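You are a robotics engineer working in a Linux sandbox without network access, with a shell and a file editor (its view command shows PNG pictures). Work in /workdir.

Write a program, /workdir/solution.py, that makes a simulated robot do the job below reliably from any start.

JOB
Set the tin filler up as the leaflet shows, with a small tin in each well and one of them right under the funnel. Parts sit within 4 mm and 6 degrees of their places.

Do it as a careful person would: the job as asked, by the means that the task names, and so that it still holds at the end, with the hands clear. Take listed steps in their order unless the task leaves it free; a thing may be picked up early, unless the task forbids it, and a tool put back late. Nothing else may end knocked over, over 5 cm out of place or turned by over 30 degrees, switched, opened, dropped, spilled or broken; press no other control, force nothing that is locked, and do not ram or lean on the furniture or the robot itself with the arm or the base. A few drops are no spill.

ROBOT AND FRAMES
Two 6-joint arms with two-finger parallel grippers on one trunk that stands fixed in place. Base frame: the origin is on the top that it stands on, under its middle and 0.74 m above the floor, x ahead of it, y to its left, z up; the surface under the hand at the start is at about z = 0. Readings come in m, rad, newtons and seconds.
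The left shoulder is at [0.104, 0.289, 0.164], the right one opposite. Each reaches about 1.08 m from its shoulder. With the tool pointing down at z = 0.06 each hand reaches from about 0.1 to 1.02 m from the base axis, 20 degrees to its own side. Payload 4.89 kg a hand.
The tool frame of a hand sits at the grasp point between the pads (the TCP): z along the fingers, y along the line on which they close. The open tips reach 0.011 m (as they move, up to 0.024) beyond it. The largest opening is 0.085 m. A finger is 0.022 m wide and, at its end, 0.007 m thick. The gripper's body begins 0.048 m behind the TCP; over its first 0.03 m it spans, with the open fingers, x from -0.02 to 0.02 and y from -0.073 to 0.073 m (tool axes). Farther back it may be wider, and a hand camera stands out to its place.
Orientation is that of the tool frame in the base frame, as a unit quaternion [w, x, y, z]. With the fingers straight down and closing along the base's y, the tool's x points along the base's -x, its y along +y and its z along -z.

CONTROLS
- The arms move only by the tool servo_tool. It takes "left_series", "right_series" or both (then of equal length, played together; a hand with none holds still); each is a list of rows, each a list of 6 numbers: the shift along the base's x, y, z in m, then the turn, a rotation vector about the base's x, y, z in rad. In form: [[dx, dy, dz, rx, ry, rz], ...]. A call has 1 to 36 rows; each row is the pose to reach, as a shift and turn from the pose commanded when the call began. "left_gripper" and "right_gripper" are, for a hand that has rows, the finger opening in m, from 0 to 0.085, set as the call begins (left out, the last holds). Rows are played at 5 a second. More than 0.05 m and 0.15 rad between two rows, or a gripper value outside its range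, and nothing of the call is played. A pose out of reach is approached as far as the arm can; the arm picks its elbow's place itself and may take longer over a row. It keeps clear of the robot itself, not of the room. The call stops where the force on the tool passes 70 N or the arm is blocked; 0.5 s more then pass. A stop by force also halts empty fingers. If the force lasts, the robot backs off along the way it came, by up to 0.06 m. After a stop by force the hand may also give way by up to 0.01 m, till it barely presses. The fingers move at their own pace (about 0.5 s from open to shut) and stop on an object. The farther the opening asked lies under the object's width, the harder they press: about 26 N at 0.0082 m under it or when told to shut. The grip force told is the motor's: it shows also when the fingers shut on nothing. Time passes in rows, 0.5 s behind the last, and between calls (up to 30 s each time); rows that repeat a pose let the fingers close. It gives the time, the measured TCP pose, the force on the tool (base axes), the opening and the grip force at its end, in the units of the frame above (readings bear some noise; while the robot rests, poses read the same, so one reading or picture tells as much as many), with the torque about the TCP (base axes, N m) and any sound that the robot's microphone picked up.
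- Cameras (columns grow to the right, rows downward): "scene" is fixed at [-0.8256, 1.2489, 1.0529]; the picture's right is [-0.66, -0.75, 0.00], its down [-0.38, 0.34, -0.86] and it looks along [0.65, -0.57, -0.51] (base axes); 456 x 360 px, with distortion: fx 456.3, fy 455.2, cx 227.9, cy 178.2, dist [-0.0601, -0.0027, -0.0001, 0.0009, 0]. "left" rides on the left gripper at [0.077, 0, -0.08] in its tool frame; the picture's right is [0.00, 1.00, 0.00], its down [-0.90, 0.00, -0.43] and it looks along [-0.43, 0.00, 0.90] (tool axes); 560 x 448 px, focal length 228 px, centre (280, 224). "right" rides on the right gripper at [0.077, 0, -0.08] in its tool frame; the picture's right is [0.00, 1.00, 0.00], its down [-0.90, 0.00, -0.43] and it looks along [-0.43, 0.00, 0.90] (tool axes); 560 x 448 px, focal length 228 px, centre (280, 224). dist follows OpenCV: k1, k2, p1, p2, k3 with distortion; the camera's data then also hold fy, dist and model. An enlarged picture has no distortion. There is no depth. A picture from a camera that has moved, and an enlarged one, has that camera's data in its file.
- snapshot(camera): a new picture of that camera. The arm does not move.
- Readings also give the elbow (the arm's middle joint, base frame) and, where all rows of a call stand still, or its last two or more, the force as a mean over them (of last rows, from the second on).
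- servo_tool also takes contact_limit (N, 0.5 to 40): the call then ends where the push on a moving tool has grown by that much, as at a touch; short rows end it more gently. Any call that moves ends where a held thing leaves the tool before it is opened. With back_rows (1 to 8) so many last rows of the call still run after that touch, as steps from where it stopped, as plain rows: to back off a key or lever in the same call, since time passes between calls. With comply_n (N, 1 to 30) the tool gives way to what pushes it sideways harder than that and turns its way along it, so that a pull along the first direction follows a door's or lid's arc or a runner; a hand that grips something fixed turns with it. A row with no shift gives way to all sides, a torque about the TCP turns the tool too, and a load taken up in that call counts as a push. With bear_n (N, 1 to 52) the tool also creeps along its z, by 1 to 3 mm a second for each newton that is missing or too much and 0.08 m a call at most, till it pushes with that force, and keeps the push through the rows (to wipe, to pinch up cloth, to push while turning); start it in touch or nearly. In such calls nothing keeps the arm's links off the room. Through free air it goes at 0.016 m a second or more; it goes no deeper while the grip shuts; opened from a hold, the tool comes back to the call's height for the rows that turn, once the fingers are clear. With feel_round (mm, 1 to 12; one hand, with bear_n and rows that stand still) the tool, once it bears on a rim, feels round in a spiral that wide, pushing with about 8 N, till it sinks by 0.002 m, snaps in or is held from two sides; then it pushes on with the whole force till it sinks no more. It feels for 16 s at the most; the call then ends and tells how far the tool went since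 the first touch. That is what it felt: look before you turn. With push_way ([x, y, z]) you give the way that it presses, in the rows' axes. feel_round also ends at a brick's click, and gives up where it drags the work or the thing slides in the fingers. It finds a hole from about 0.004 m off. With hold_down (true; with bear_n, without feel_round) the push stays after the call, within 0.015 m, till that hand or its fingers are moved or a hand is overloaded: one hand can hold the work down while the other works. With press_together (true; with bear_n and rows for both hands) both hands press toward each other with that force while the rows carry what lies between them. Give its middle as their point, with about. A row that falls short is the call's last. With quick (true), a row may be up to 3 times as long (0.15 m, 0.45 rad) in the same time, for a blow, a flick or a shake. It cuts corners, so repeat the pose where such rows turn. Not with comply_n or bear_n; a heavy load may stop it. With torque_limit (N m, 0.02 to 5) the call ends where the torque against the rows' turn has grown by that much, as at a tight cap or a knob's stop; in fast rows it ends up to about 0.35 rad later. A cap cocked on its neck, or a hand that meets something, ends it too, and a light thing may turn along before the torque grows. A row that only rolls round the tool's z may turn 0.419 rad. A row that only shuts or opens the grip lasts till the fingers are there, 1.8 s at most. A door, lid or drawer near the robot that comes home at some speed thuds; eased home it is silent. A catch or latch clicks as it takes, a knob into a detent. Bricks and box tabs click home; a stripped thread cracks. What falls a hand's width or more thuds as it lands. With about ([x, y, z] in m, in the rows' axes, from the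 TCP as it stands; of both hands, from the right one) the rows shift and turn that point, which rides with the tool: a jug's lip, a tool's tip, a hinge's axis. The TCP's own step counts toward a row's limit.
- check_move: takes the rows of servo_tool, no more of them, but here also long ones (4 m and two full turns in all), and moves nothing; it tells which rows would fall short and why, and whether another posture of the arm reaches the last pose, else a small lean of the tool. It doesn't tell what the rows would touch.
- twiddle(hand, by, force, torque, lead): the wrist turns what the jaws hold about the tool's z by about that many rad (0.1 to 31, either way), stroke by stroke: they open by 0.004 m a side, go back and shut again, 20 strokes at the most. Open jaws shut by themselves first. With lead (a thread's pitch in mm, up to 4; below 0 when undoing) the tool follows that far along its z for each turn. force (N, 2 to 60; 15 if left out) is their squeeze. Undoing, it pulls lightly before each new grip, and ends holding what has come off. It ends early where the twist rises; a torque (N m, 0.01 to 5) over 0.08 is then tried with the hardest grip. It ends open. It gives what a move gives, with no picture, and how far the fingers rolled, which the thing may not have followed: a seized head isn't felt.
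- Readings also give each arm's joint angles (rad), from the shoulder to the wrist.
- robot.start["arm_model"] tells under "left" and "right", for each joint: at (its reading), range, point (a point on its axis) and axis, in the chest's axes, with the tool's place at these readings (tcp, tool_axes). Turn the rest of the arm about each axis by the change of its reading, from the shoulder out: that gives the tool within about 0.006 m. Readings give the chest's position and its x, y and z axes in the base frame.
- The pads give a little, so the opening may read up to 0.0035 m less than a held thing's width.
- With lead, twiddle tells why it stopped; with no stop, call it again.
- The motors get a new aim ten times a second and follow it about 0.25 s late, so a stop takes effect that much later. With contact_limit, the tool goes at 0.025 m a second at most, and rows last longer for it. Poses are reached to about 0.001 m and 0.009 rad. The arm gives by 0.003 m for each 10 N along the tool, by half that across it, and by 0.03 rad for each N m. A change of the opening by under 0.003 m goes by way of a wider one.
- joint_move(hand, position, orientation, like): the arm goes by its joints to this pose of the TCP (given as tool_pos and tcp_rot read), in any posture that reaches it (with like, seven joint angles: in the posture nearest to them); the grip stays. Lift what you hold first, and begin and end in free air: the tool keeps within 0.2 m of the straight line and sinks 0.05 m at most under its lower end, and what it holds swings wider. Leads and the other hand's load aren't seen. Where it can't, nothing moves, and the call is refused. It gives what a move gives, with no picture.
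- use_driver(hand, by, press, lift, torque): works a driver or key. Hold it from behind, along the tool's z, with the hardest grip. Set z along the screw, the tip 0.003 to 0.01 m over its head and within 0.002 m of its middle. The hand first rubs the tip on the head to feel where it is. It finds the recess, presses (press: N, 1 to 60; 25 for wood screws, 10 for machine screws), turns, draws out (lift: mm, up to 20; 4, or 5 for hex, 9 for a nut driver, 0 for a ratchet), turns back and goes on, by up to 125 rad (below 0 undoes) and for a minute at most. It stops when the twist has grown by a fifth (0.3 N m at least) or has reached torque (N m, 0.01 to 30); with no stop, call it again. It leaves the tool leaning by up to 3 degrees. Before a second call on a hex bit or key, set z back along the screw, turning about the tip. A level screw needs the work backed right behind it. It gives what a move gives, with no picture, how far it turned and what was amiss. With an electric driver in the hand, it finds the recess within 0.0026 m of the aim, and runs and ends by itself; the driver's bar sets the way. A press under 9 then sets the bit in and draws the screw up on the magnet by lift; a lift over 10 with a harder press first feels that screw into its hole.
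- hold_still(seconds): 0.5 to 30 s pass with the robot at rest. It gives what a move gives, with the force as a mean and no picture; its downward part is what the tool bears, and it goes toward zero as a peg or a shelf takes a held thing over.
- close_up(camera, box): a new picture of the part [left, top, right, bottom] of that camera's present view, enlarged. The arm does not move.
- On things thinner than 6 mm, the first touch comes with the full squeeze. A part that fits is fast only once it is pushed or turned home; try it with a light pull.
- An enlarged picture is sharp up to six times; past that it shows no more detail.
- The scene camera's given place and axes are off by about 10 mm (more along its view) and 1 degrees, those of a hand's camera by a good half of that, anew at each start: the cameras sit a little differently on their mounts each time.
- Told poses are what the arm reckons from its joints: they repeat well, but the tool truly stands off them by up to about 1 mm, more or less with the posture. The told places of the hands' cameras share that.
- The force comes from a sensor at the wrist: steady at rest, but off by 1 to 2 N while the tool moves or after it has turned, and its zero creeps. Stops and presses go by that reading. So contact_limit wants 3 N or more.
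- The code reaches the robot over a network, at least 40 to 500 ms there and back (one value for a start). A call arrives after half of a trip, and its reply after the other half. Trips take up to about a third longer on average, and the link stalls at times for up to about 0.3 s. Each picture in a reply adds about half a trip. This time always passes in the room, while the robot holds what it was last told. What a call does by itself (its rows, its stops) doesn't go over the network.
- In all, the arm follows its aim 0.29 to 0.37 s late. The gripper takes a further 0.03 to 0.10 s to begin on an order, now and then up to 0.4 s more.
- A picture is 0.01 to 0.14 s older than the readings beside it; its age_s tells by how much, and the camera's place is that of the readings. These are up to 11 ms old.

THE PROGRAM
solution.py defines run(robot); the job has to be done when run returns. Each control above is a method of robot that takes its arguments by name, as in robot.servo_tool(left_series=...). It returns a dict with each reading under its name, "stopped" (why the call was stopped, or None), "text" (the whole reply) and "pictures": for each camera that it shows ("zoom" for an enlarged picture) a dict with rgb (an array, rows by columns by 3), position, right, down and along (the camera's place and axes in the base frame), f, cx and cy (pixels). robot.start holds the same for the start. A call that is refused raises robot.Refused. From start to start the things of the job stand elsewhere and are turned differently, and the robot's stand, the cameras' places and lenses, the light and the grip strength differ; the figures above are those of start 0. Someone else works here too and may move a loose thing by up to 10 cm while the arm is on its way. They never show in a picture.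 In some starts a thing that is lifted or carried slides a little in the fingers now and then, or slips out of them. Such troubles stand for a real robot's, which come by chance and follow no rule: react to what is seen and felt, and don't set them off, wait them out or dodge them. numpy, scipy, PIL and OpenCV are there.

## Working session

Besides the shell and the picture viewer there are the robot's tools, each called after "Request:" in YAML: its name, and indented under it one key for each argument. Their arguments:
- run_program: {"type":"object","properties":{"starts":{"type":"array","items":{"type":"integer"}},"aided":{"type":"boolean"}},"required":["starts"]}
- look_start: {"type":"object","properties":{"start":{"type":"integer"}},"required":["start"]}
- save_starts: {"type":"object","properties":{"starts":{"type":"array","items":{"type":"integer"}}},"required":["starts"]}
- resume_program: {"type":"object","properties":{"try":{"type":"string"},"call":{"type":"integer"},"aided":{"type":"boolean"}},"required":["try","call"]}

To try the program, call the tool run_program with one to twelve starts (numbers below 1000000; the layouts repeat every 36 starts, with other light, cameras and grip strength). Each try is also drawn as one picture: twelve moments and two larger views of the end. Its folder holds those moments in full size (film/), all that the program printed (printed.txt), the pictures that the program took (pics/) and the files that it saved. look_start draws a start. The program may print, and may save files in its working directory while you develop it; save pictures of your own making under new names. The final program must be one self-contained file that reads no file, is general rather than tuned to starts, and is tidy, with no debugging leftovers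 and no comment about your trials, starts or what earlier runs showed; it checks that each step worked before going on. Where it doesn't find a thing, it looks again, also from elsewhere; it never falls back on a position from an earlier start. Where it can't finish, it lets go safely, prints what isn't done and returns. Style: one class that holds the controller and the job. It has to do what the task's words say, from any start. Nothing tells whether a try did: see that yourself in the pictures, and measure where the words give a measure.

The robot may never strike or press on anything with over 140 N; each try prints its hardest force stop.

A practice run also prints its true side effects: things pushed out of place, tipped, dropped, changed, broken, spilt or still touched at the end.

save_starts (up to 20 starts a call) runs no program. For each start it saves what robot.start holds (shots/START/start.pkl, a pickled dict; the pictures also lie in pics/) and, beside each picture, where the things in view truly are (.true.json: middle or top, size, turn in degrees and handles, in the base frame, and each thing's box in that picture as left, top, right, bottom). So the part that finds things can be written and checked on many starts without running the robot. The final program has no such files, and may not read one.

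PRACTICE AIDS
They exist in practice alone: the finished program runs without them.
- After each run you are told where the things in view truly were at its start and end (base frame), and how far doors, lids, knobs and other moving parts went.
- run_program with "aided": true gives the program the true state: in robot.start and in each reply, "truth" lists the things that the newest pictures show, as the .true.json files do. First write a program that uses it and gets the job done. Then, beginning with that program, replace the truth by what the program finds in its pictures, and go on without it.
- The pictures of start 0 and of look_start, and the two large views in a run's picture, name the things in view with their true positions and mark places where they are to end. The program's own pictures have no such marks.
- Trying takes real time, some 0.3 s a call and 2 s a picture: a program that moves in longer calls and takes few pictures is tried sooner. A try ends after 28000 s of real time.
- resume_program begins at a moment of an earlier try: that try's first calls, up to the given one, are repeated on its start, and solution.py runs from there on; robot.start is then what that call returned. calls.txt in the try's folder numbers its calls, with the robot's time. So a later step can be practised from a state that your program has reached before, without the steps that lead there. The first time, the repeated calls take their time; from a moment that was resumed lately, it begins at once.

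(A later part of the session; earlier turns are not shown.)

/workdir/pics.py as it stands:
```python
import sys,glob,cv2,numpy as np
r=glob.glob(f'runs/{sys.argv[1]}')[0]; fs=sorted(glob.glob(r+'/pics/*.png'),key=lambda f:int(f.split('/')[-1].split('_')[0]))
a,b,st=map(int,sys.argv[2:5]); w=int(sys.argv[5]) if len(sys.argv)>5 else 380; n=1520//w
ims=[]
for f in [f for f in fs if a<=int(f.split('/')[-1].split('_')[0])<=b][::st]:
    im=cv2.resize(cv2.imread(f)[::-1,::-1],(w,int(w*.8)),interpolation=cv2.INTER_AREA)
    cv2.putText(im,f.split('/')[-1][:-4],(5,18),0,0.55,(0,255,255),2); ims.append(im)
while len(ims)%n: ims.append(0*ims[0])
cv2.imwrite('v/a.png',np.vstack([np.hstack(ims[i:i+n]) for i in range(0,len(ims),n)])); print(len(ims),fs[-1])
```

```bash
cd /workdir && ls src && wc -l src/* && cat src/g_*.py
```

```text
a_arm.py
b_shape.py
c_parts.py
d_vision.py
e_search.py
f_control.py
g_look.py
h_job.py
  224 src/a_arm.py
   80 src/b_shape.py
  106 src/c_parts.py
  214 src/d_vision.py
  230 src/e_search.py
  320 src/f_control.py
  216 src/g_look.py
  336 src/h_job.py
 1726 total

    # ------------------------------------------------------------ looking

    def look(self, hand, point=None, radius=None):
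        """A view from a hand's camera: the whole picture, or one enlarged around a point."""
        joints, fix = self.told_joints(hand), self.fixes[hand]
        if point is None:
            picture = self.robot.snapshot(camera=hand)["pictures"][hand]
        else:
            local = apply(inverse(true_camera(hand, joints, self.told_tool(hand) @ CAMERA_MOUNT, fix)), point)
            half = PICTURE / 2 * np.clip(radius / max(local[2], 0.01) * FOCAL / 224, 1 / 6, 1)
            middle = np.clip(local[:2] / max(local[2], 0.01) * FOCAL + PICTURE / 2, half, PICTURE - half)
            box = np.r_[middle - half, middle + half].round().astype(int).tolist()
            picture = self.robot.close_up(camera=hand, box=box)["pictures"]["zoom"]
        return make_view(hand, joints, picture, fix, np.concatenate([*map(self.robot_balls, HANDS), MAST_BALLS]))

    def viewpoints(self, hand, thing, eyes, busy):
        """Rated tool poses from which a hand sees a thing, best from another side than the given eyes."""
        other, middle = OTHER[hand], middle_of(thing)
        points = skin_of(thing)[::len(thing.form.skin) // 40]
        tools = []
        for yaw, (slope, away) in itertools.product(np.radians(np.arange(0, 360, 30)), VIEW_RANGES):
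            axes = tool_down(yaw, np.radians(65 - slope))
            tools.append(pose(middle - axes @ (CAMERA_MOUNT[:3, 3] + away * CAMERA_MOUNT[:3, 2]), axes))
        bare = hand_balls(OPEN)
        tools = np.array(tools)[self.slack_at(hand, tools, bare, self.surroundings(hand, other_arm=False)) > 0.002]
        if unit(apply(inverse(self.tool(hand) @ CAMERA_MOUNT), middle))[2] > 0.96 and self.width(hand) > 0.08:
            tools = np.r_[tools, [self.tool(hand)]]
        if not len(tools):
            return
        joints = arm_joints(hand, tools)
        gaps = self.arm_gaps(other, [self.joints(other), *busy], self.carried(other), joints)
        centres, radii, _ = arm_balls(hand, joints, bare[::3])
        fixed_balls = np.r_[self.robot_balls(other), MAST_BALLS]
        others = [each for each in self.standing() if np.linalg.norm(middle_of(each) - middle) > 0.002]
        for tool, posture, gap, own in zip(tools, joints, gaps, centres):
            eye, balls = apply(tool, CAMERA_MOUNT[:3, 3]), np.r_[fixed_balls, np.c_[own, radii]]
            fresh = all(unit(eye - middle) @ unit(earlier - middle) < 0.95 for earlier in eyes)
            if fresh and (gap > 0.05 or not len(busy)):
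                seen = (link_gap(balls[None, :, :3], balls[:, 3], (eye, points, 0)) > 0) & ~hidden(others, points, eye)
                alike = sum((unit((eye - middle)[:2]) @ unit((earlier - middle)[:2]) + 0.2) ** 2 for earlier in eyes)
                effort = np.abs((posture - self.joints(hand)) * [1, 1, 1, 0.5, 0.5, 0.3]).sum() + 4 * (gap < 0.05)
                yield (seen.mean() - np.linalg.norm(eye - middle) - 0.3 * alike - 0.025 * effort
                       - 0.5 * abs(unit(eye - middle)[2] - 0.6)), hand, tool

    def go_and_see(self, hands, thing, eyes=(), busy=()):
        """Takes one of the hands to where it sees a thing well. Tells which, or None."""
        rated = [entry for hand in hands for entry in self.viewpoints(hand, thing, eyes, busy)]
        for _, hand, tool in sorted(rated, key=lambda entry: -entry[0])[:6]:
            if apart(self.tool(hand), tool, 0.002, 0.02) < 1 or self.try_travel(hand, tool):
                return hand
        return None

    def try_travel(self, hand, tool):
        """Travels if there is a way; only the loss of a held thing counts as a setback."""
        count = len(self.things)
        try:
            self.travel(hand, tool)
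        except Setback:
            if len(self.things) < count:
                raise
            return False
        return True

    def look_around(self, thing, radius, count, hands=HANDS):
        """Yields views of a thing, each from a new side."""
        eyes = []
        for _ in range(count):
            hand = self.go_and_see(hands, thing, eyes)
            if hand:
                view = self.look(hand, middle_of(thing), radius)
                eyes.append(view.camera[:3, 3])
                yield view

    def survey(self):
        """Wide and enlarged views of the whole table from several places, with both hands; other places each time."""
        wide, close = [], []
        scatter = np.array([0.06, 0.1, 0.6]) * (self.surveys > 0)
        self.surveys += 1
        for hand, side in zip(HANDS, (1, -1)):
            other = OTHER[hand]
            self.try_travel(other, arm_chain(other, PARKED[4 if other == "right" else 5])[0][0])
            for x, y, yaw in STATIONS + scatter * self.random.uniform(-1, 1, (len(STATIONS), 3)):
                axes = tool_down(-side * yaw)
                eye = np.array([x, side * y, 0.41])
                if self.try_travel(hand, pose(eye - axes @ CAMERA_MOUNT[:3, 3], axes)):
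                    wide.append(self.look(hand))
                    close += [self.look(hand, patch, 0.19) for patch in PATCHES
                              if unit(eye - patch)[2] > 0.72 and 50 < project(wide[-1], patch)[0][1] < 300]
        return wide, close

    # ------------------------------------------------------------ finding things

    def table(self):
        """The corners of the area where parts may lie: the table reaches a little beyond both trays."""
        sides = [tray.pose[1, 3] for tray in self.kit("grey tray") + self.kit("black tray")]
        if len(sides) < 2 or np.ptp(sides) < 0.4:
            return TABLE
        return np.array([[TABLE[0, 0], min(sides) - 0.27], [TABLE[1, 0], max(sides) + 0.27]])

    def candidates(self, kind, views, region, thorough=False):
        """Yields the things of a kind that the views seem to show and that are not known yet, the best first."""
        last = [thing.pose for thing in self.lost if thing.kind == kind][-1:]
        guesses = self.holders(kind) + (self.seats(kind) if self.lost else []) + last
        found = search(views, kind, self.things, region, guesses, thorough)
        met = self.kit(kind)
        for thing in sorted(found, key=lambda thing: -thing.support):
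            if thing.support > LIKELY and all(
                    np.median(cKDTree(skin_of(other)).query(skin_of(thing)[::5])[0]) > 0.008 for other in met):
                met.append(thing)
                yield thing

    def identify(self, kind, views):
        self.things += list(self.candidates(kind, views, self.table()))[:self.missing(kind)]

    def take_stock(self):
        """Surveys the table, calibrates cameras and arms on the things that lie flat, and finds the whole kit anew."""
        wide, close = self.survey()
        views = wide + close
        base = locate_base(wide, close)
        if not base:
            raise Setback("the base was not found")
        self.things = [base]
        self.adopt_fixes(views)
        for kind in ("leaflet", "grey tray", "black tray", "turntable"):
            self.identify(kind, wide if kind == "leaflet" else views)
        slanted = [view for hand in HANDS[::-1] for view in self.look_around(base, 0.19, 3, [hand])]
        flat = [thing for thing in self.things if tilt_of(thing.pose) < 0.01]
        fit_cameras(views + slanted, flat, ARM_SPREAD, FLAT, (0.012, 0.008, 0.005, 0.003, 0.002, 0.0015))
        self.adopt_fixes(views)
        for kind in ("bridge", "tin", "funnel", "plunger", "post"):
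            self.identify(kind, views)

    def adopt_fixes(self, views):
        for view in views:
            mask_robot(view)
            self.fixes[view.hand] = view.fix

    def searches(self, kind):
        """Yields views and a region to search: round where such a part was last, then the whole table."""
        for last in [thing for thing in self.lost if thing.kind == kind][-1:]:
            place = np.clip(middle_of(last)[:2], *self.table())
            views = list(self.look_around(make_thing("turntable", pose([*place, 0.015])), 0.17, 4))
            yield views, np.clip([place - 0.19, place + 0.19], *self.table())
        wide, close = self.survey()
        yield close + wide, self.table()

    def find(self, kind):
        """Looks for a missing part until a close look confirms it."""
        for views, region in self.searches(kind):
            for thing in list(self.candidates(kind, views, region, True))[:3]:
                if self.confirm(thing):
                    return self.things.append(thing)
        raise Setback(f"a {kind} was not found")

    def confirm(self, thing):
        """Measures a thing's pose from nearby, from two or three sides. Tells whether it is there."""
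        views = []
        for view in self.look_around(thing, thing.form.radius + 0.02, 3):
            views.append(view)
            if len(views) > 1 and self.remeasure(thing, views):
                return True
        return False

    def inspect(self, thing):
        if not self.confirm(thing):
            self.lose(thing, "is not where it was")

    def remeasure(self, thing, views):
        """Updates a thing's pose if the views show it clearly; level in its seat, if that fits about as well."""
        others = without(self.things, thing)
        masks = [explained(view, others) for view in views]
        found = refit(views, thing.kind, thing.pose, others, masks=masks)
        if thing.kind == "post":
            frame = fit_ends(views, thing.form, [found.pose, end_for_end(thing.form, found.pose)], others)
            found = refit(views, thing.kind, frame, others, 0.002, masks)
        if found.support < SURE:
            return False
        for seat in self.seats(thing.kind) + self.holders(thing.kind):
            if sits_in(found, seat, 2.5):
                home = fit(views, thing.form, seated_pose(found, seat), SNUG, (0.002, 0.0012), others)
                if sits_in(found, seat) or support(views, masks, thing.kind, home) > 0.8 * found.support:
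                    found.pose = shifted(home.pose, UP * (seat - home.pose)[2, 3])
        self.relocate(thing, found.pose)
        return True

    def register(self, views, leave_out=()):
        """Takes the arms' small pose errors out of the views, going by things whose poses are known."""
        anchors = [thing for thing in without(self.standing(), *leave_out)
                   if thing.kind in ("base", "grey tray") or self.seated(thing)]
        fit_cameras(views, anchors, POSTURE_SPREAD, FIXED, (0.004, 0.002, 0.0012), without(self.things, *anchors))
        for thing in anchors:
            if thing.kind == "base" or thing.kind == "turntable" and "tin" in self.steps_left():
                self.expect(thing, views, FIXED)

    def expect(self, thing, views, free):
        """Fits a thing within the given freedom; it counts as lost if its place is in sight and it is not there."""
        others = without(self.things, thing)
        result = fit(views, thing.form, thing.pose, free, (0.005, 0.002, 0.0012) if free.size else (), others)
        backing = support(views, [explained(view, others) for view in views], thing.kind, result)
        if result.share > 0.3 and backing < 0.14 * result.share / (result.share + 0.4):
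            self.lose(thing, "has been moved")
        return result.pose if backing > 0.15 else thing.pose

    def review(self):
        """Measures the base and all that is built on it anew."""
        base = self.kit("base")[0]
        built = [thing for kind in SEATS for thing in self.kit(kind) if self.seated(thing)]
        views = list(self.look_around(make_thing("turntable", base.pose @ pose([0, 0.025, 0.05])), 0.14, 3))
        if not self.remeasure(base, views):
            self.inspect(base)
        self.register(views, built)
        for thing in sorted(built, key=lambda thing: thing.kind == "post"):
            bears_bridge = thing.kind == "post" and any(map(self.seated, self.kit("bridge")))
            if not bears_bridge and not (self.remeasure(thing, views) and self.seated(thing)):
                self.inspect(thing)
```

```bash
cd /workdir && cat src/h_*.py
```

```text
    # ------------------------------------------------------------ planning

    def loose(self):
        return [thing for thing in self.things if thing.kind in SEATS and not self.seated(thing)]

    @staticmethod
    def obstructed(form, frame, others, lowest):
        """Whether one of the others is in the way of a shape that goes straight up from a little above a pose."""
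        skin = apply(frame, form.skin)
        near = [other for other in others if np.linalg.norm((middle_of(other) - apply(frame, form.middle))[:2])
                < form.radius + other.form.radius]
        if not near:
            return False
        swept = skin + np.arange(lowest, 0.1, 0.004)[:, None, None] * UP
        tree = cKDTree(np.concatenate([*map(skin_of, near)]), balanced_tree=False)
        return tree.query(swept, distance_upper_bound=0.002)[0].min() < 0.002

    @staticmethod
    def column(hand, tool):
        """The arm's postures at a pose and on the ways to and from it."""
        tools = [shifted(start, UP * rise) for start in (tool, tool @ BACK) for rise in (0, 0.06, 0.12)]
        joints = arm_joints(hand, tools)
        return joints[~np.isnan(joints).any(1)]

    def grip_costs(self, hand, tools, width, around, leeway):
        """How awkward each of these poses is: the open hand comes along its fingers, the loaded one from above."""
        room = np.full(len(tools), np.inf)
        fine = np.flatnonzero((tools[:, 2, 2] < 0.05) & (np.abs(tools[:, 2, 1]) < 0.55))
        stages = [(opening_for(width, leeway), back, 0) for back in (0, 0.2, 0.5, 1)]
        stages += [(opening_for(width, leeway), 1, rise) for rise in (0.02, 0.05, 0.08, 0.12)]
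        stages += [(width, 0, rise) for rise in (0, 0.015, 0.04, 0.07, 0.11, 0.15)]
        for opening, back, rise in stages:
            moved = [shifted(tool @ pose(back * BACK[:3, 3]), UP * rise) for tool in tools[fine]]
            here = self.slack_at(hand, moved, hand_balls(opening), around, True)
            room[fine] = np.minimum(room[fine], here if back or rise else 0.05)
            fine = fine[here >= -leeway]
        joints, costs = arm_joints(hand, tools[fine]), np.full(len(tools), np.inf)
        strain = np.maximum(0.35 - np.minimum(joints - JOINT_LOW, JOINT_HIGH - joints), 0).sum(1)
        costs[fine] = (500 * np.maximum(0.006 - room[fine], 0) + 4 * strain + 3 * np.abs(tools[fine, 2, 1])
                       + np.maximum(2 - joints[:, 2], 0))
        return costs

    def plan(self, thing, goals, leeway=0.0, leave_out=()):
        """The hand, the grip and the tool poses that best take a thing to one of the goals, or None."""
        others = without(self.loose(), thing, *leave_out)
        goals = [goal for goal in goals if not self.obstructed(thing.form, goal, others, 0)]
        if not goals or not leeway and self.obstructed(thing.form, thing.pose, others, 0.012):
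            return None
        step = 180 if thing.kind == "bridge" else 15
        angles = np.arange(0, 360, step)
        allowed = np.tile((angles[:, None] - angles) % SYMMETRY.get(thing.kind, step) == 0, len(goals))
        around = {hand: self.surroundings(hand, [thing, *leave_out], other_arm=False) for hand in HANDS}
        best = None
        for (rank, (grip, width)), hand in itertools.product(enumerate(grips_of(thing.kind)), HANDS):
            takes = thing.pose @ spins(step) @ grip
            if best and 0.3 * rank >= best.cost:
                break
            failures = [sum(old.hand == hand and apart(take, old.take, 0.01, 0.2) < 1 for old in self.mishaps)
                        for take in takes]
            take_costs = (0.3 * rank + np.take([0, 1, np.inf], failures, mode="clip")
                          + self.grip_costs(hand, takes, width, around[hand], leeway))
            if take_costs.min() >= (best.cost if best else np.inf):
                continue
            puts = (np.array(goals)[:, None] @ spins(step) @ grip).reshape(-1, 4, 4)
            effort = cdist(*(np.nan_to_num(arm_joints(hand, tools)) for tools in (takes, puts)), "cityblock")
            total = take_costs[:, None] + self.grip_costs(hand, puts, width, around[hand], leeway) + 0.2 * effort
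            total[~allowed] = np.inf
            loaded = np.r_[hand_balls(OPEN), load_balls(thing.form, inverse(grip))]
            while total.min() < (best.cost if best else np.inf):
                take, put = np.unravel_index(total.argmin(), total.shape)
                if not self.parkings(hand, self.column(hand, takes[take]), loaded):
                    total[take] = np.inf
                elif not self.parkings(hand, self.column(hand, puts[put]), loaded):
                    total[:, put] = np.inf
                else:
                    best = Record(cost=total[take, put], hand=hand, thing=thing, goal=goals[put // len(angles)],
                                  take=takes[take], put=puts[put], loaded=loaded,
                                  width=width, opening=opening_for(width, leeway))
        return best

    def spare_places(self, thing):
        """Where a thing can wait for a new grip: a list of upright poses, and a list of lying ones."""
        if any(sits_in(thing, holder) for holder in self.holders(thing.kind)):
            return []
        upright, lying = ([shifted(frame, spot) for spot in self.clearing
                           for frame in resting_poses(thing.kind, tilts, 0)[::3] if frame[0, 2] < 0.1]
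                          for tilts in ([0], LYING.get(thing.kind, [])))
        return [self.holders(thing.kind) or upright, lying]

    def hemmed_in(self):
        """The loose parts that would be hard to get at once the posts and the bridge stand."""
        gantry = apply(self.seats("bridge")[0], FORMS["bridge"].skin[::5])
        return [thing for thing in self.loose() if thing.kind in ("funnel", "plunger") and self.spare_places(thing)
                and cdist(gantry[:, :2], skin_of(thing)[:, :2]).min() < 0.05]

    def next_move(self, thing, seats):
        """A plan that seats a thing, or else one that moves a neighbour or the thing itself to a spare place."""
        for other, leeway in itertools.product(self.hemmed_in() if thing.kind == "post" else [], LEEWAYS):
            aside = self.plan(other, self.holders(other.kind), leeway)
            if aside:
                return aside
        spots = np.array([middle_of(thing), *(seat[:3, 3] for seat in seats)])[:, :2]
        near = [other for other in without(self.loose(), thing) if self.spare_places(other)
                and cdist(spots, skin_of(other)[:, :2]).min() < thing.form.radius + 0.06]
        groups = [[], *([other] for other in near), *[near] * (len(near) > 1)]
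        for leeway, goals, group in itertools.product(LEEWAYS, [seats, *self.spare_places(thing)], groups):
            plan = self.plan(thing, goals, leeway, group)
            if plan and not group:
                return plan
            for other in group if plan else []:
                for spares in self.spare_places(other):
                    aside = self.plan(other, spares, leeway)
                    if aside:
                        return aside
        return self.lose(thing, "offers no grip that takes it to its place")

    # ------------------------------------------------------------ picking and placing

    def grasp(self, plan):
        """Closes in on a thing, checking at each stage that it is still there, and grips it."""
        hand, thing = plan.hand, plan.thing
        self.make_way(hand, self.column(hand, plan.take), plan.loaded)
        self.travel(hand, self.above(hand, plan.take @ BACK))
        for stage in (BACK, pose(), pose()):
            view = self.look(hand, middle_of(thing), thing.form.radius + 0.015)
            shift = (self.expect(thing, [view], freedom([0.004, 0.004, 0], 0)) - thing.pose)[:3, 3]
            ray = unit(middle_of(thing) - view.camera[:3, 3])
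            shift = (shift - ray * (ray @ shift)) * (1 - UP)  # one view tells little about the distance
            plan.take = shifted(plan.take, shift)
            self.relocate(thing, shifted(thing.pose, shift))
            if not self.glide(hand, plan.take @ stage, limit=7, opening=plan.opening):
                raise Setback(f"the fingers met something beside a {thing.kind}")
        self.set_fingers(hand, plan.width - 0.009)
        if not -0.005 < self.width(hand) - plan.width < 0.003:
            self.set_fingers(hand, plan.opening)
            raise Setback(f"the fingers did not close on a {thing.kind}")
        self.held[hand] = Record(thing=thing, width=plan.width, opening=plan.opening, source=self.tool(hand),
                                 grip=inverse(self.tool(hand)) @ thing.pose)

    def rise(self, hand):
        """Draws a hand up to where it can travel; an empty one goes back along its fingers first."""
        tool, around = self.tool(hand), self.surroundings(hand, other_arm=False)
        if self.slack_at(hand, [tool], self.carried(hand), around)[0] < -0.004:
            here, behind = self.slack_at(hand, [tool, tool @ BACK], hand_balls(self.width(hand)), around, True)
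            if not self.held[hand] and behind > min(here, 0) - 0.006:
                self.glide(hand, tool @ BACK)
            if not self.glide(hand, self.above(hand, self.tool(hand)), 18):
                raise Setback(f"the {hand} hand is caught on something")

    def watch(self, hand, helper, goal):
        """Measures how the held thing lies in the fingers, by both hands' cameras, tied to what stands at its goal."""
        hold, tool = self.held[hand], self.tool(hand)
        form, ends = hold.thing.form, np.array([middle_of(hold.thing), apply(goal, hold.thing.form.middle)])
        radius = form.radius + np.linalg.norm(ends[0] - ends[1]) / 2 + 0.025
        views = [self.look(each, ends.mean(0), radius) for each in (hand, helper) if each]
        self.register(views)
        masks = [explained(view, self.standing()) for view in views]
        free = freedom([0.003, 0.001, 0.003], [0.0, 0.08, 0.04 * (not form.round)], tool[:3, :3])
        pads, best = tool @ pose(0.012 * UP), (0.0, None)
        downs = -UP, -tool[:3, :3] @ hold.source[2, :3]  # as the hand is now, and as it was when it took hold
        slides = [0] + [far * down for far in (0.008, 0.016, 0.024, 0.032, 0.04) for down in downs]
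        for pivoted, slide in itertools.product((0, 0.15, -0.15, 0.3, -0.3, 0.5, -0.5, 0.7, -0.7), slides):
            guess = pads @ pose(axes=turn(EY * pivoted)) @ inverse(pads) @ shifted(hold.thing.pose, slide)
            result = fit(views, form, guess, free, (0.008, 0.003, 0.0012), self.standing(), pads[:3, 3])
            best = max(best, (support(views, masks, hold.thing.kind, result), result.pose), key=lambda entry: entry[0])
            if best[0] > 0.27:
                break
        if best[0] < 0.12:
            raise Setback(f"a {hold.thing.kind} lies askew in the fingers")
        hold.thing.pose = fit_ends(views, form, [best[1]], self.standing()) if hold.thing.kind == "post" else best[1]
        hold.grip = inverse(tool) @ hold.thing.pose

    def home_pose(self, plan, rise=0.0):
        """The tool's pose that has the held thing at its goal, or this much above it."""
        return shifted(seated_pose(plan.thing, plan.goal), UP * rise) @ inverse(self.held[plan.hand].grip)

    def bring(self, plan):
        """Takes the held thing high over its goal. Tells the other hand, if that has found a place to watch from."""
        hand, thing = plan.hand, plan.thing
        self.rise(hand)
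        self.make_way(hand, self.column(hand, plan.put), self.carried(hand))
        self.travel(hand, self.above(hand, shifted(plan.put, UP * (DEPTH[thing.kind] / 1000 + 0.01))))
        return self.go_and_see([OTHER[hand]], make_thing(thing.kind, shifted(plan.goal, UP * 0.025)),
                               [apply(plan.put, CAMERA_MOUNT[:3, 3])], self.column(hand, plan.put))

    def replan(self, plan):
        """Chooses the hand's last pose anew for a thing that has moved in the fingers."""
        hand, grip = plan.hand, self.held[plan.hand].grip
        puts = self.home_pose(plan) @ grip @ spins(SYMMETRY.get(plan.thing.kind, 15)) @ inverse(grip)
        costs = self.grip_costs(hand, puts, plan.width, self.surroundings(hand, other_arm=False), LEEWAYS[-1])
        costs += [apart(put, plan.put, 1, 1) for put in puts]
        if costs.min() == np.inf:
            raise Setback(f"a {plan.thing.kind} lies askew in the fingers")
        plan.put = puts[costs.argmin()]

    def line_up(self, plan, helper, hover):
        """Steers the held thing by sight till it hangs just over its goal. Tells the hand that watches."""
        hand = plan.hand
        for looseness in (1, 1, 1, 1.5, 2, 3):
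            self.watch(hand, helper, plan.goal)
            if apart(self.tool(hand), self.home_pose(plan, hover), 0.002, 0.03) < looseness:
                return helper
            if apart(plan.put, self.home_pose(plan), 0.015, 0.12) > 1:
                self.replan(plan)
                helper = self.bring(plan)
                continue
            level = self.home_pose(plan, max((self.tool(hand) - self.home_pose(plan))[2, 3], hover))
            if apart(self.tool(hand), level, 0.004, 0.04) > 1:
                self.glide(hand, level)
            self.glide(hand, self.home_pose(plan, hover))
        raise Setback(f"a {plan.thing.kind} does not line up with its place")

    def carry(self, plan):
        """Takes the held thing to its goal and lowers it by touch till it is home. Tells the hand that watches."""
        hand, hover = plan.hand, ENTRY[plan.thing.kind] / 1000 + 0.006
        helper = self.bring(plan)
        for attempt in range(4):
            helper = self.line_up(plan, helper, hover)
            bottom = shifted(self.home_pose(plan), 0.0015 * (attempt > 1) * heading(self.random.uniform(0, 2 * np.pi)))
            self.glide(hand, shifted(bottom, (hover - 0.003) * UP))
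            for limit, tolerance in ((5, 0.0015), (14, 0.0035)):
                self.glide(hand, shifted(bottom, -0.002 * UP), limit)
                short = self.tool(hand)[2, 3] - bottom[2, 3]
                if short < tolerance:
                    return helper
            self.glide(hand, shifted(self.tool(hand), UP * (hover - short)), 25)
        raise Setback(f"a {plan.thing.kind} does not go into its place")

    def let_go(self, hand):
        hold, self.held[hand] = self.held[hand], None
        self.set_fingers(hand, hold.opening - 0.001)
        self.rise(hand)

    def put_back(self, hand):
        """Lowers a held thing till it rests, if possible where it came from, and lets go."""
        hold = self.held[hand]
        if apart(self.tool(hand), shifted(hold.source, UP * (self.tool(hand) - hold.source)[2, 3]), 0.01, 0.1) > 1:
            self.glide(hand, self.above(hand, self.tool(hand)), 18)
            self.try_travel(hand, self.above(hand, hold.source))
        self.glide(hand, shifted(self.tool(hand), -UP * (skin_of(hold.thing)[:, 2].min() + 0.002)), 4)
        self.let_go(hand)

    def move(self, plan):
        """Carries a plan out, and checks where the thing has come to rest."""
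        thing, helper = plan.thing, None
        self.grasp(plan)
        if thing.kind == "turntable" and apart(thing.pose, plan.goal, 0.004, np.inf) < 1:
            self.glide(plan.hand, seated_pose(thing, plan.goal) @ inverse(self.held[plan.hand].grip))
        else:
            if thing.kind == "turntable" and not self.clearing:
                self.clearing = [thing.pose[:3, 3] + [x, y, 0] for x, y in ((-0.04, 0), (0.02, 0.04), (0.02, -0.04))]
            helper = self.carry(plan)
        self.let_go(plan.hand)
        views = [self.look(each, middle_of(thing), thing.form.radius + 0.035) for each in (plan.hand, helper) if each]
        self.register(views, [thing])
        if not helper or not self.remeasure(thing, views) or not sits_in(thing, plan.goal):
            self.inspect(thing)

    # ------------------------------------------------------------ the job

    def do_step(self, kind):
        """Brings one more part of this kind into its place, or nearer to it."""
        base = self.kit("base")[0]
        waiting = sorted((thing for thing in self.loose() if thing.kind == kind),
                         key=lambda thing: np.linalg.norm(middle_of(thing) - base.pose[:3, 3]))
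        thing = waiting[self.setbacks // 2 % len(waiting)]
        self.inspect(thing)
        if not self.seated(thing):
            seats = [seat for seat in self.seats(kind) if not any(sits_in(other, seat) for other in self.kit(kind))]
            plan = self.next_move(thing, seats)
            if plan.thing is not thing:
                self.inspect(plan.thing)
                plan = self.next_move(thing, seats)
            self.mishaps.append(plan)
            self.move(plan)
            if sits_in(plan.thing, plan.goal):
                self.mishaps.pop()

    def recover(self):
        """Brings both hands, empty, into free air and the arms into their usual posture."""
        for hand in HANDS:
            if self.held[hand]:
                self.put_back(hand)
            joints = self.joints(hand)
            if wrist_lead(joints) < 0.02 or (joints < JOINT_LOW - 0.2).any() or (joints > JOINT_HIGH + 0.2).any():
                self.unwind(hand)
            self.rise(hand)

    def finish(self):
        """Lets go of whatever is held and folds both arms away."""
        for _ in range(3):
            try:
                self.recover()
                for hand in HANDS:
                    self.make_way(hand, [self.joints(hand)], self.carried(hand), True)
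                return
            except Setback as setback:
                print("Setback:", setback)

    def work(self):
        """Follows the leaflet; the work so far is reviewed after each setback, before the bridge and at the end."""
        reviewed, progress = True, 0
        for _ in range(90):
            left = self.steps_left()
            absent = [kind for kind in SEATS if self.missing(kind) and (kind == left[0] or not self.setbacks)]
            if reviewed and not left or self.setbacks > 11:
                break
            try:
                self.recover()
                if self.missing("base") or self.surveys < 2 and any(map(self.missing, FIXTURES)):
                    self.take_stock()
                elif absent:
                    self.find(absent[0])
                elif not reviewed:
                    self.review()
                    reviewed = True
                else:
                    self.do_step(left[0])
                    reviewed = self.steps_left()[:1] not in ([], ["bridge"])
            except (Setback, ValueError, self.robot.Refused) as setback:
                print("Setback:", setback)
                self.setbacks += 1
                reviewed = False
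            if sum(map(self.seated, self.things)) > progress:
                progress, self.setbacks = progress + 1, 0
        self.finish()
        left = self.steps_left()
        if left:
            print("Not in place:", ", ".join(left))
        else:
            print("The tin filler is set up." if reviewed else "All parts are placed, but the last check is not done.")


def run(robot):
    TinFiller(robot).work()
```

```bash
cd /workdir && ls runs/031_start268/pics | grep png | sed -n 1,400p | tr '\n' ' ' | cut -c1-1500
```

```text
000_left.png 000_right.png 000_scene.png 006_left.png 007_zoom.png 008_zoom.png 011_left.png 012_zoom.png 013_zoom.png 014_zoom.png 015_zoom.png 017_left.png 019_zoom.png 020_zoom.png 021_zoom.png 022_zoom.png 026_left.png 027_zoom.png 028_zoom.png 029_zoom.png 030_zoom.png 035_right.png 037_zoom.png 040_right.png 041_zoom.png 042_zoom.png 043_zoom.png 045_right.png 046_zoom.png 048_zoom.png 052_right.png 053_zoom.png 054_zoom.png 055_zoom.png 058_zoom.png 060_zoom.png 063_zoom.png 065_zoom.png 068_zoom.png 073_zoom.png 076_zoom.png 078_zoom.png 082_zoom.png 084_zoom.png 087_zoom.png 095_zoom.png 097_zoom.png 101_zoom.png 103_zoom.png 106_zoom.png 108_zoom.png 110_zoom.png 113_zoom.png 115_zoom.png 117_zoom.png 120_zoom.png 122_zoom.png 124_zoom.png 127_zoom.png 135_zoom.png 136_zoom.png 138_zoom.png 139_zoom.png 146_zoom.png 147_zoom.png 149_zoom.png 152_zoom.png 155_zoom.png 157_zoom.png 160_zoom.png 166_zoom.png 167_zoom.png 170_zoom.png 171_zoom.png 177_zoom.png 178_zoom.png 180_zoom.png 183_zoom.png 186_zoom.png 188_zoom.png 190_zoom.png 197_zoom.png 198_zoom.png 200_zoom.png 201_zoom.png 208_zoom.png 209_zoom.png 212_zoom.png 216_zoom.png 219_zoom.png 221_zoom.png 223_zoom.png 230_zoom.png 231_zoom.png 233_zoom.png 234_zoom.png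 241_zoom.png 242_zoom.png 244_zoom.png 247_zoom.png 249_zoom.png 251_zoom.png 255_zoom.png 257_zoom.png 259_zoom.png 267_zoom.png 270_zoom.png 272_zoom.png 274_zoom.png 276_zoom.png 280_zoom.png 282_zoom.png 284_zoom.png 290_zoom.png 291_zoom.png
```

```bash
cd /workdir && cat src/f_*.py
```

```text
# ---------------------------------------------------------------- the controller and the job

ROOM_LOW, ROOM_HIGH = np.array([-0.48, -0.95]), np.array([0.7, 0.92])
PARKED = [np.array([pan, -0.55, 1.35, 0.8, np.pi / 2, 0.0]) for pan in (0.0, 0.5, -0.5, 1.0, -0.9, 1.5, -1.3, -1.65)]
PATCHES = [np.array([x, y, 0.02]) for x in (0.15, 0.42) for y in (-0.28, 0.04, 0.36)]
STATIONS = [(0.41, 0.36, 0.0), (0.4, 0.26, 2.6), (0.28, 0.04, 1.57), (0.26, -0.24, -1.3)]
# Slopes (degrees) and distances from which a hand may look at something.
VIEW_RANGES = [(25, 0.26), (25, 0.36), (42, 0.24), (42, 0.34), (60, 0.23), (60, 0.36), (78, 0.4)]
LIKELY, SURE = 0.16, 0.22
# How much of the safety margins may be given up, step by step, where a part is hard to get at.
LEEWAYS = (0.0, 0.002, 0.004)
BACK = pose(-0.04 * UP)  # from a grip to where the open fingers are clear of the part
SLIDE = 0.025  # room under a carried part, should it slide in the fingers


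def opening_for(width, leeway):
    return min(width + 0.012 - 1.5 * leeway, OPEN)


class Setback(Exception):
    """A step did not work and may be tried again."""


class TinFiller:
    """Controls the robot, keeps track of the kit and builds the tin filler."""

    def __init__(self, robot):
        self.robot = robot
        self.now = robot.start  # the latest readings
        self.fixes = {hand: NO_FIX for hand in HANDS}
        self.held = {hand: None for hand in HANDS}
        self.aims = {hand: self.told_tool(hand) for hand in HANDS}
        self.things = []  # what has been found
        self.lost = []  # things that have gone from where they were last seen
        self.mishaps = []  # plans that did not work
        self.clearing = []  # free spots where the turntable lay
        self.surveys = 0
        self.setbacks = 0  # since a part was last seated
        self.random = np.random.default_rng(1)

    # ------------------------------------------------------------ readings

    def told_joints(self, hand):
        return np.delete(self.now[hand + "_joint angles"], 2)

    def told_tool(self, hand):
        axes = Rotation.from_quat(np.roll(self.now[hand + "_tcp_rot"], -1)).as_matrix()
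        return pose(self.now[hand + "_tool_pos"], axes)

    def tool(self, hand):
        return true_pose(hand, self.told_joints(hand), self.told_tool(hand), self.fixes[hand])

    def aim(self, hand):
        """The pose last commanded, from which the next rows count."""
        return true_pose(hand, self.told_joints(hand), self.aims[hand], self.fixes[hand])

    def joints(self, hand):
        """Joint angles that match the tool's pose, or the told ones in a posture of another sort."""
        exact, told = arm_joints(hand, self.tool(hand))[0], self.told_joints(hand)
        return exact if np.abs(exact - told).max() < 0.2 else told

    def width(self, hand):
        return float(np.clip(self.now[hand + "_width"], 0, OPEN))

    def carried(self, hand):
        """Balls in the tool frame that cover the hand and what it holds."""
        hold = self.held[hand]
        return np.r_[hand_balls(hold.width), load_balls(hold.thing.form, hold.grip)] if hold else hand_balls(OPEN)

    def robot_balls(self, hand):
        centres, radii, _ = arm_balls(hand, self.joints(hand), hand_balls(self.width(hand)))
        return np.c_[centres[0], radii]

    # ------------------------------------------------------------ what is known of the kit

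    def kit(self, kind):
        return [thing for thing in self.things if thing.kind == kind]

    def missing(self, kind):
        return len(SEATS.get(kind, [None])) - len(self.kit(kind))

    def seats(self, kind):
        bearers = self.kit("turntable" if kind == "tin" else "base")
        return [bearer.pose @ pose(np.divide(place, 1000)) for bearer in bearers for place in SEATS.get(kind, [])]

    def holders(self, kind):
        trays = self.kit("grey tray")
        return [tray.pose @ pose(np.divide(place, 1000)) for tray in trays for place in HOLDERS.get(kind, [])]

    def seated(self, thing):
        return any(sits_in(thing, seat) for seat in self.seats(thing.kind))

    def standing(self):
        """The things that are not in a hand."""
        return without(self.things, *(hold.thing for hold in self.held.values() if hold))

    def relocate(self, thing, frame):
        """Notes a thing's new pose; what is seated on it goes along."""
        riders = {"base": self.things, "turntable": self.kit("tin")}.get(thing.kind, [])
        motion = frame @ inverse(thing.pose)
        for each in [*filter(self.seated, riders)]:
            each.pose = motion @ each.pose
        thing.pose = frame

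    def lose(self, thing, how):
        """Forgets a thing's pose, so that it is searched for anew, and breaks the step off."""
        self.things = without(self.things, thing)
        self.lost.append(thing)
        raise Setback(f"a {thing.kind} {how}")

    def steps_left(self):
        return [kind for kind in SEATS if sum(map(self.seated, self.kit(kind))) < len(SEATS[kind])]

    # ------------------------------------------------------------ keeping clear

    def surroundings(self, hand, leave_out=(), other_arm=True):
        """What an arm has to keep clear of: points on the things, links of the robot and a least height."""
        points = [[-UP], *map(skin_of, without(self.standing(), *leave_out))]
        if self.missing("leaflet"):  # it may stand anywhere along the far edge
            points += [apply(pose([0.485, y, 0], LEAFLET_SLOPE), FORMS["leaflet"].skin[::5]) for y in (-0.33, 0)]
        other = OTHER[hand]
        links = wide_links(other, self.joints(other))
        gripper = [(*apply(self.tool(other), ends), 0.04) for ends in GRIPPER_BARS]
        links[2:] = [(a, b, radius + 0.012) for a, b, radius in links[2:]] + gripper if other_arm else []
        if self.held[other]:
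            points.append(skin_of(self.held[other].thing))
        return Record(tree=cKDTree(np.concatenate(points), balanced_tree=False), links=links + MAST,
                      floor=0.07 if self.held[hand] and not any(map(self.missing, SEATS)) else 0.125)

    def slack(self, hand, joints, carried, around, close=False):
        """For each row of joint angles, the least room beyond the safety margins (below 0: too near)."""
        centres, radii, owners = arm_balls(hand, joints, carried)
        margins = np.where(owners <= UPPER_LINK, 0.003, 0.012)
        if close:
            margins = np.select([owners < HAND_LINK, radii < 0.0055, radii < 0.01], [margins, 0.0, 0.002], 0.005)
        gaps = np.full(centres.shape[:2], 0.05)
        groups = [(radii < 0.02, 0), ((radii >= 0.02) & (owners >= SHOULDER_LINK), 0)]
        for group, sag in groups + [(radii < 0.01, SLIDE)] * bool(self.held[hand] and not close):
            low = group & (centres[..., 2] - radii < 0.3)
            nearest = around.tree.query(centres[low] - sag * UP, distance_upper_bound=radii[group].max() + 0.02)[0]
            gaps[low] = np.minimum(gaps[low], nearest - np.broadcast_to(radii + margins, low.shape)[low])
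        floor = np.where(owners <= UPPER_LINK, -1, margins + 0.001 if close else around.floor)
        gaps = np.minimum(gaps, centres[..., 2] - radii - floor)
        gaps = np.where((margins == 0) & (gaps < 0), 4 * gaps, gaps)  # the finger tips have no margin to give up
        gaps = np.minimum(gaps, np.minimum(centres[..., :2] - ROOM_LOW, ROOM_HIGH - centres[..., :2]).min(2) - radii)
        least = np.minimum(gaps.min(1), np.minimum(wrist_lead(joints) - 0.13, 0.05))
        coarse = (owners >= SHOULDER_LINK) & ((radii > 0.0085) | (np.arange(len(radii)) % 3 == 0))
        own_arm, own_hand = wide_links(hand, joints)[:6], coarse & (owners >= FLANGE_LINK)
        for links, movers, margin in ((around.links, coarse, 0.02), (own_arm, own_hand, 0.027)):
            for link in links:
                gap = link_gap(centres[:, movers], (radii + BERTH[owners])[movers], link)
                least = np.minimum(least, gap - margin + 0.01 * close)
        return least

    def slack_at(self, hand, tools, carried, around, close=False):
        """The slack at each tool pose; -1 where it is out of reach."""
        joints = arm_joints(hand, tools)
        reached, least = ~np.isnan(joints).any(1), np.full(len(joints), -1.0)
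        if reached.any():
            least[reached] = self.slack(hand, joints[reached], carried, around, close)
        return least

    def route(self, hand, goal):
        """Joint angles along a clear way to the goal, or None."""
        start, carried, around = self.joints(hand), self.carried(hand), self.surroundings(hand)
        ends = self.slack(hand, [start, goal], carried, around)

        def leg(a, b):
            return np.linspace(a, b, int(np.abs((b - a) * [1, 1, 0.8, 0.5, 0.5, 0.25]).sum() / 0.03) + 2)

        def clear(a, b):
            rows = leg(a, b)
            near_end = [np.minimum(0, least - 0.002 + 0.02 * np.abs(rows - end).sum(1))
                        for end, least in zip((start, goal), ends)]
            wanted = np.minimum(*near_end)
            return all((self.slack(hand, rows[pick], carried, around) >= wanted[pick]).all()
                       for pick in (slice(None, None, 6), slice(None)))

        def straightened(stops):
            last = next(index for index in range(len(stops) - 1, 0, -1) if index == 1 or clear(stops[0], stops[index]))
            return np.r_[leg(stops[0], stops[last]), straightened(stops[last:]) if stops[last + 1:] else [goal]]

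        def offshoots():
            """Stops for two trees of ways, from the start and from the goal: first above both, then at random."""
            yield 0, trees[0][0], start
            for height, side in itertools.product((0.14, 0.18, 0.23, 0.3, 0.38, 0.46), (0, 1)):
                tool = arm_chain(hand, trees[side][0][0])[0][0]
                if height > tool[2, 3]:
                    yield side, trees[side][0], arm_joints(hand, shifted(tool, UP * (height - tool[2, 3])))[0]
            for side in (0, 1) * 250:
                way, across = (tree[self.random.integers(len(tree))] for tree in (trees[side], trees[1 - side]))
                stop = way[-1] + (across[-1] - way[-1]) * self.random.random(6) + 0.5 * self.random.normal(size=6)
                stop = way[-1] + (stop - way[-1]) * self.random.uniform(0.15, 1)
                yield side, way, np.clip(stop, JOINT_LOW, JOINT_HIGH)

        trees = [[start]], [[goal]]
        for side, way, stop in offshoots():
            if not np.isnan(stop).any() and clear(way[-1], stop):
                trees[side].append(way + [stop])
                nearest = sorted(trees[1 - side], key=lambda rest: len(leg(stop, rest[-1])) - 10 * min(len(rest), 2))
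                for rest in nearest[:3]:
                    if clear(stop, rest[-1]):
                        return straightened((way + [stop] + rest[::-1])[::1 - 2 * side])
        return None

    def arm_gaps(self, hand, joints, carried, other_joints):
        """For each posture of the other arm, its least distance from this arm in any of these postures."""
        centres, radii, owners = arm_balls(hand, joints, carried)
        others, other_radii, other_owners = arm_balls(OTHER[hand], other_joints, self.carried(OTHER[hand]))
        moving, other_moving = owners >= SHOULDER_LINK, other_owners >= SHOULDER_LINK
        radii, other_radii = radii + BERTH[owners], (other_radii + BERTH[other_owners])[:, None]
        centres, radii = centres[:, moving].reshape(-1, 3), np.tile(radii[moving], len(centres))
        return np.array([(cdist(other, centres) - radii - other_radii)[other_moving].min() for other in others])

    def parkings(self, hand, joints, carried):
        """Folded postures of the other arm that leave room for these postures, the best first."""
        other = OTHER[hand]
        around, bare, now = self.surroundings(other, other_arm=False), self.carried(other), self.joints(other)
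        found = []
        for parked, gap in zip(PARKED, self.arm_gaps(hand, joints, carried, PARKED)):
            sweep = np.linspace(np.r_[now[0], parked[1:]], parked, 24)[1:]
            if gap > 0.01 and self.slack(other, sweep, bare, around).min() >= 0:
                found.append((0.01 * abs(parked[0] - now[0]) - min(gap, 0.08), parked))
        return [parked for _, parked in sorted(found, key=lambda entry: entry[0])]

    def make_way(self, hand, joints, carried, always=False):
        """Folds the other arm away if it is near these postures."""
        other = OTHER[hand]
        gap = self.arm_gaps(hand, joints, carried, self.joints(other))[0]
        if (always or gap < 0.035) and not self.held[other]:
            for parked in self.parkings(hand, joints, carried):
                way = self.route(other, parked)
                if way is not None:
                    return self.follow(other, way)
        if gap < 0.01:
            raise Setback(f"the {other} arm cannot make way")

    def above(self, hand, tool):
        """The lowest pose straight above this one from which the hand can travel."""
        tools = [shifted(tool, UP * rise) for rise in np.arange(0.01, 0.22, 0.01)]
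        room = self.slack_at(hand, tools, self.carried(hand), self.surroundings(hand, other_arm=False))
        return tools[np.argmax(room >= min(room.max() - 0.001, 0.002))]

    # ------------------------------------------------------------ moving

    def servo(self, hand, rows, opening=None, **options):
        """Plays rows of shifts and turns; notices if a held thing is gone. Tells why it stopped early."""
        if opening is not None:
            options[hand + "_gripper"] = float(np.clip(opening, 0, OPEN))
        try:
            self.now = self.robot.servo_tool(**{hand + "_series": np.asarray(rows).tolist()}, **options)
        except self.robot.Refused as refusal:
            raise Setback(f"a move was refused: {refusal}") from None
        aim, tool, stopped = stepped(self.aims[hand], rows[-1]), self.told_tool(hand), self.now["stopped"] or ""
        kept = not stopped and apart(aim, tool, 0.002, 0.02) < 1
        self.aims[hand] = stepped(aim, 0.25 * difference(aim, tool)) if kept else tool
        for holder, hold in self.held.items():
            if hold:
                self.relocate(hold.thing, self.tool(holder) @ hold.grip)
                if self.width(holder) < max(hold.width - 0.007, 0.0015) or "left the tool" in stopped:
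                    self.held[holder] = None
                    self.lose(hold.thing, "slipped out of the fingers")
        if "blocked" in stopped and np.any(rows):
            raise Setback(f"the {hand} arm was blocked")
        return stopped

    def follow(self, hand, way):
        """Takes the arm along closely spaced joint angles, starting and ending softly."""
        tools, pace = list(arm_chain(hand, way)[0]), 0.7 if self.held[hand] else 1.0
        while tools:
            start, rows, lengths = self.aim(hand), [np.zeros(6)], [0.0]
            while tools and lengths[-1] < 28 and np.linalg.norm(rows[-1][3:]) < 2.7:
                rows.append(difference(start, tools.pop(0)))
                shift, spin = np.linalg.norm(np.reshape(rows[-1] - rows[-2], (2, 3)), axis=1)
                lengths.append(lengths[-1] + max(shift / 0.045, spin / 0.14) / pace)
            count = int(lengths[-1]) + 3
            speeds = np.minimum(np.minimum(np.arange(count) + 1, count - np.arange(count)), 3)
            marks = np.cumsum(speeds) / speeds.sum() * lengths[-1]
            eased = np.transpose([np.interp(marks, lengths, column) for column in np.transpose(rows)])
            stopped = self.servo(hand, eased, None if self.held[hand] else OPEN)
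            if stopped or apart(self.tool(hand), stepped(start, rows[-1]), 0.015, 0.08) > 1:
                raise Setback(f"the {hand} arm fell short: {stopped}")

    def travel(self, hand, tool):
        """Takes the tool to a pose through free air."""
        goal = arm_joints(hand, tool)[0]
        if np.isnan(goal).any():
            raise Setback(f"a pose is out of the {hand} arm's reach")
        for insist in (False, True):
            self.make_way(hand, [goal], self.carried(hand), insist)
            way = self.route(hand, goal)
            if way is not None:
                return self.follow(hand, way)
        raise Setback(f"the {hand} arm finds no clear way")

    def unwind(self, hand):
        """Takes an arm that has left its usual posture back to the folded one."""
        parked = arm_chain(hand, PARKED[0])[0][0]
        self.glide(hand, shifted(self.tool(hand), UP * max(0.3 - self.tool(hand)[2, 3], 0)))
        try:
            self.now = self.robot.joint_move(
                hand=hand, position=parked[:3, 3].tolist(), like=np.insert(PARKED[0], 2, 0).tolist(),
                orientation=np.roll(Rotation.from_matrix(parked[:3, :3]).as_quat(), 1).tolist())
        except self.robot.Refused as refusal:
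            raise Setback(f"a move was refused: {refusal}") from None
        self.aims[hand] = self.told_tool(hand)

    def glide(self, hand, goal, limit=10, **options):
        """Moves the tool slowly and straight to a pose, stopping at a touch. Tells whether nothing stopped it."""
        count = min(int(apart(self.aim(hand), goal, 0.005, 0.05)) + 1, 36)
        rows = np.linspace(0, difference(self.aim(hand), goal), count + 1)[1:]
        touched = self.servo(hand, rows, contact_limit=limit, **options)
        if not touched and apart(self.tool(hand), goal, 0.008, 0.05) > 1:
            raise Setback(f"the {hand} arm fell short")
        return not touched

    def set_fingers(self, hand, opening):
        self.servo(hand, np.zeros((3, 6)), opening)
```

```bash
cd /workdir && python3 pics.py 031_start268 355 470 2 300
```

```text
25 runs/031_start268/pics/671_zoom.png
```

View /workdir/v/a.png

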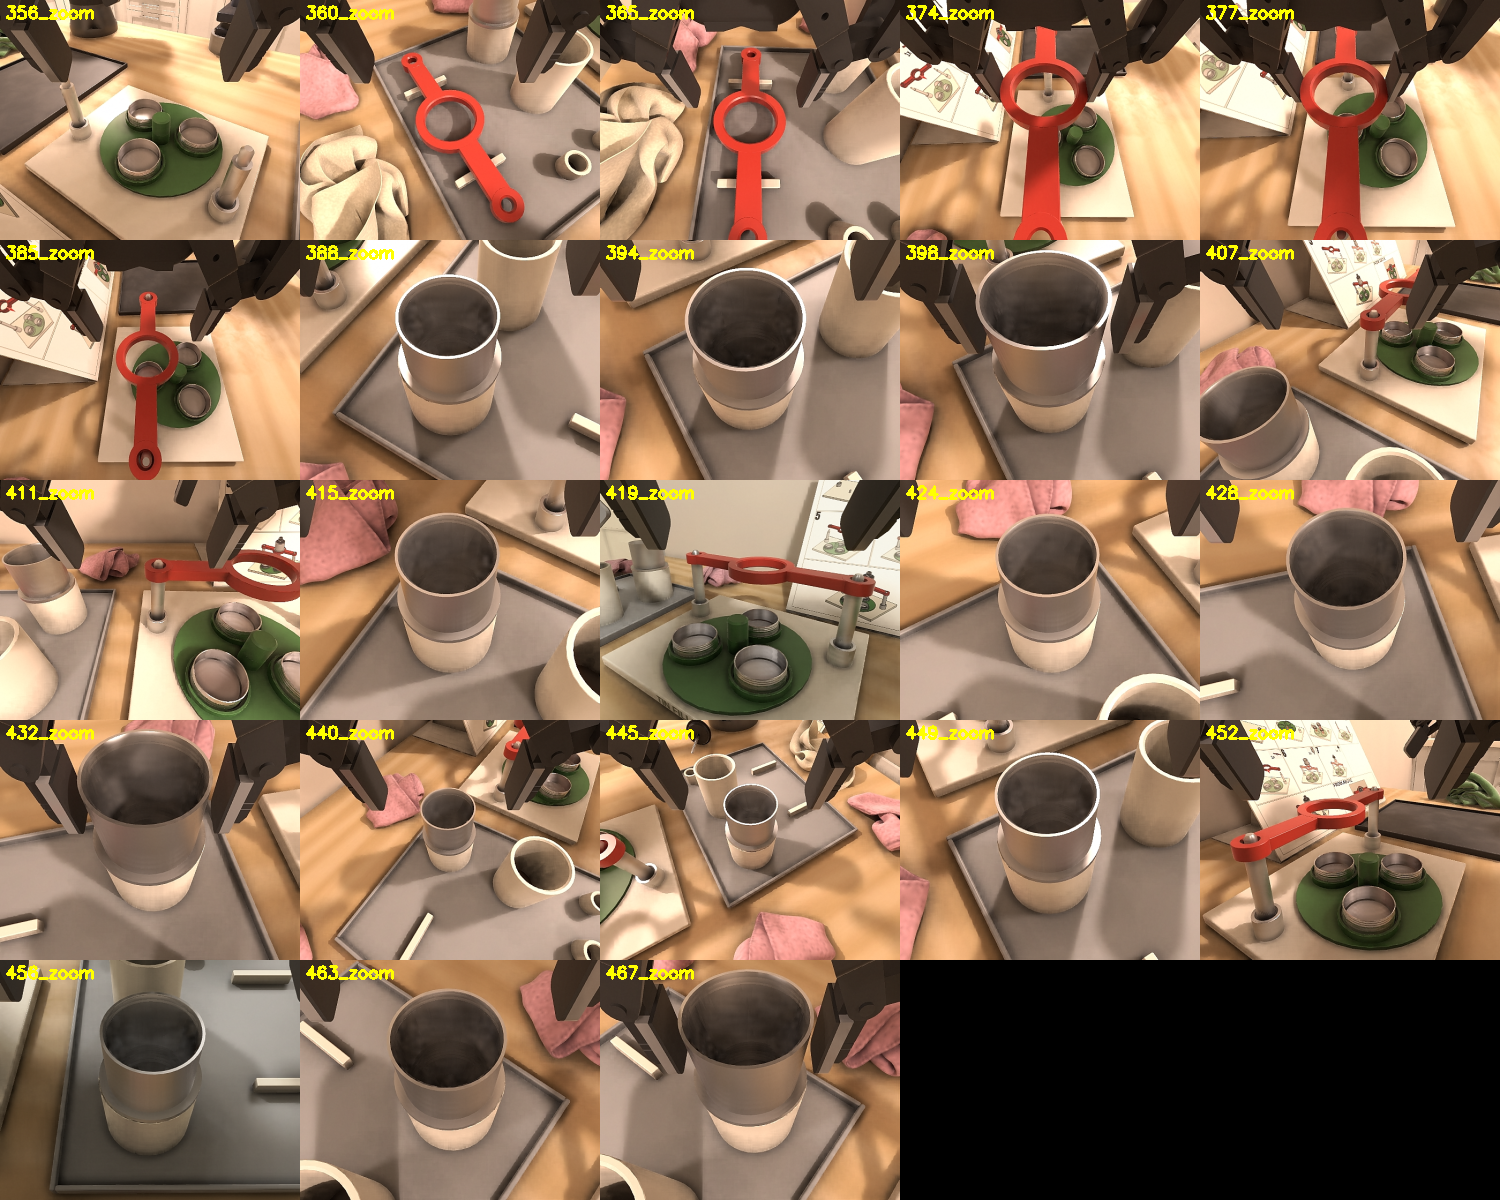

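```bash
cd /workdir && python3 pics.py 031_start268 466 560 2 300
```

```text
25 runs/031_start268/pics/671_zoom.png
```

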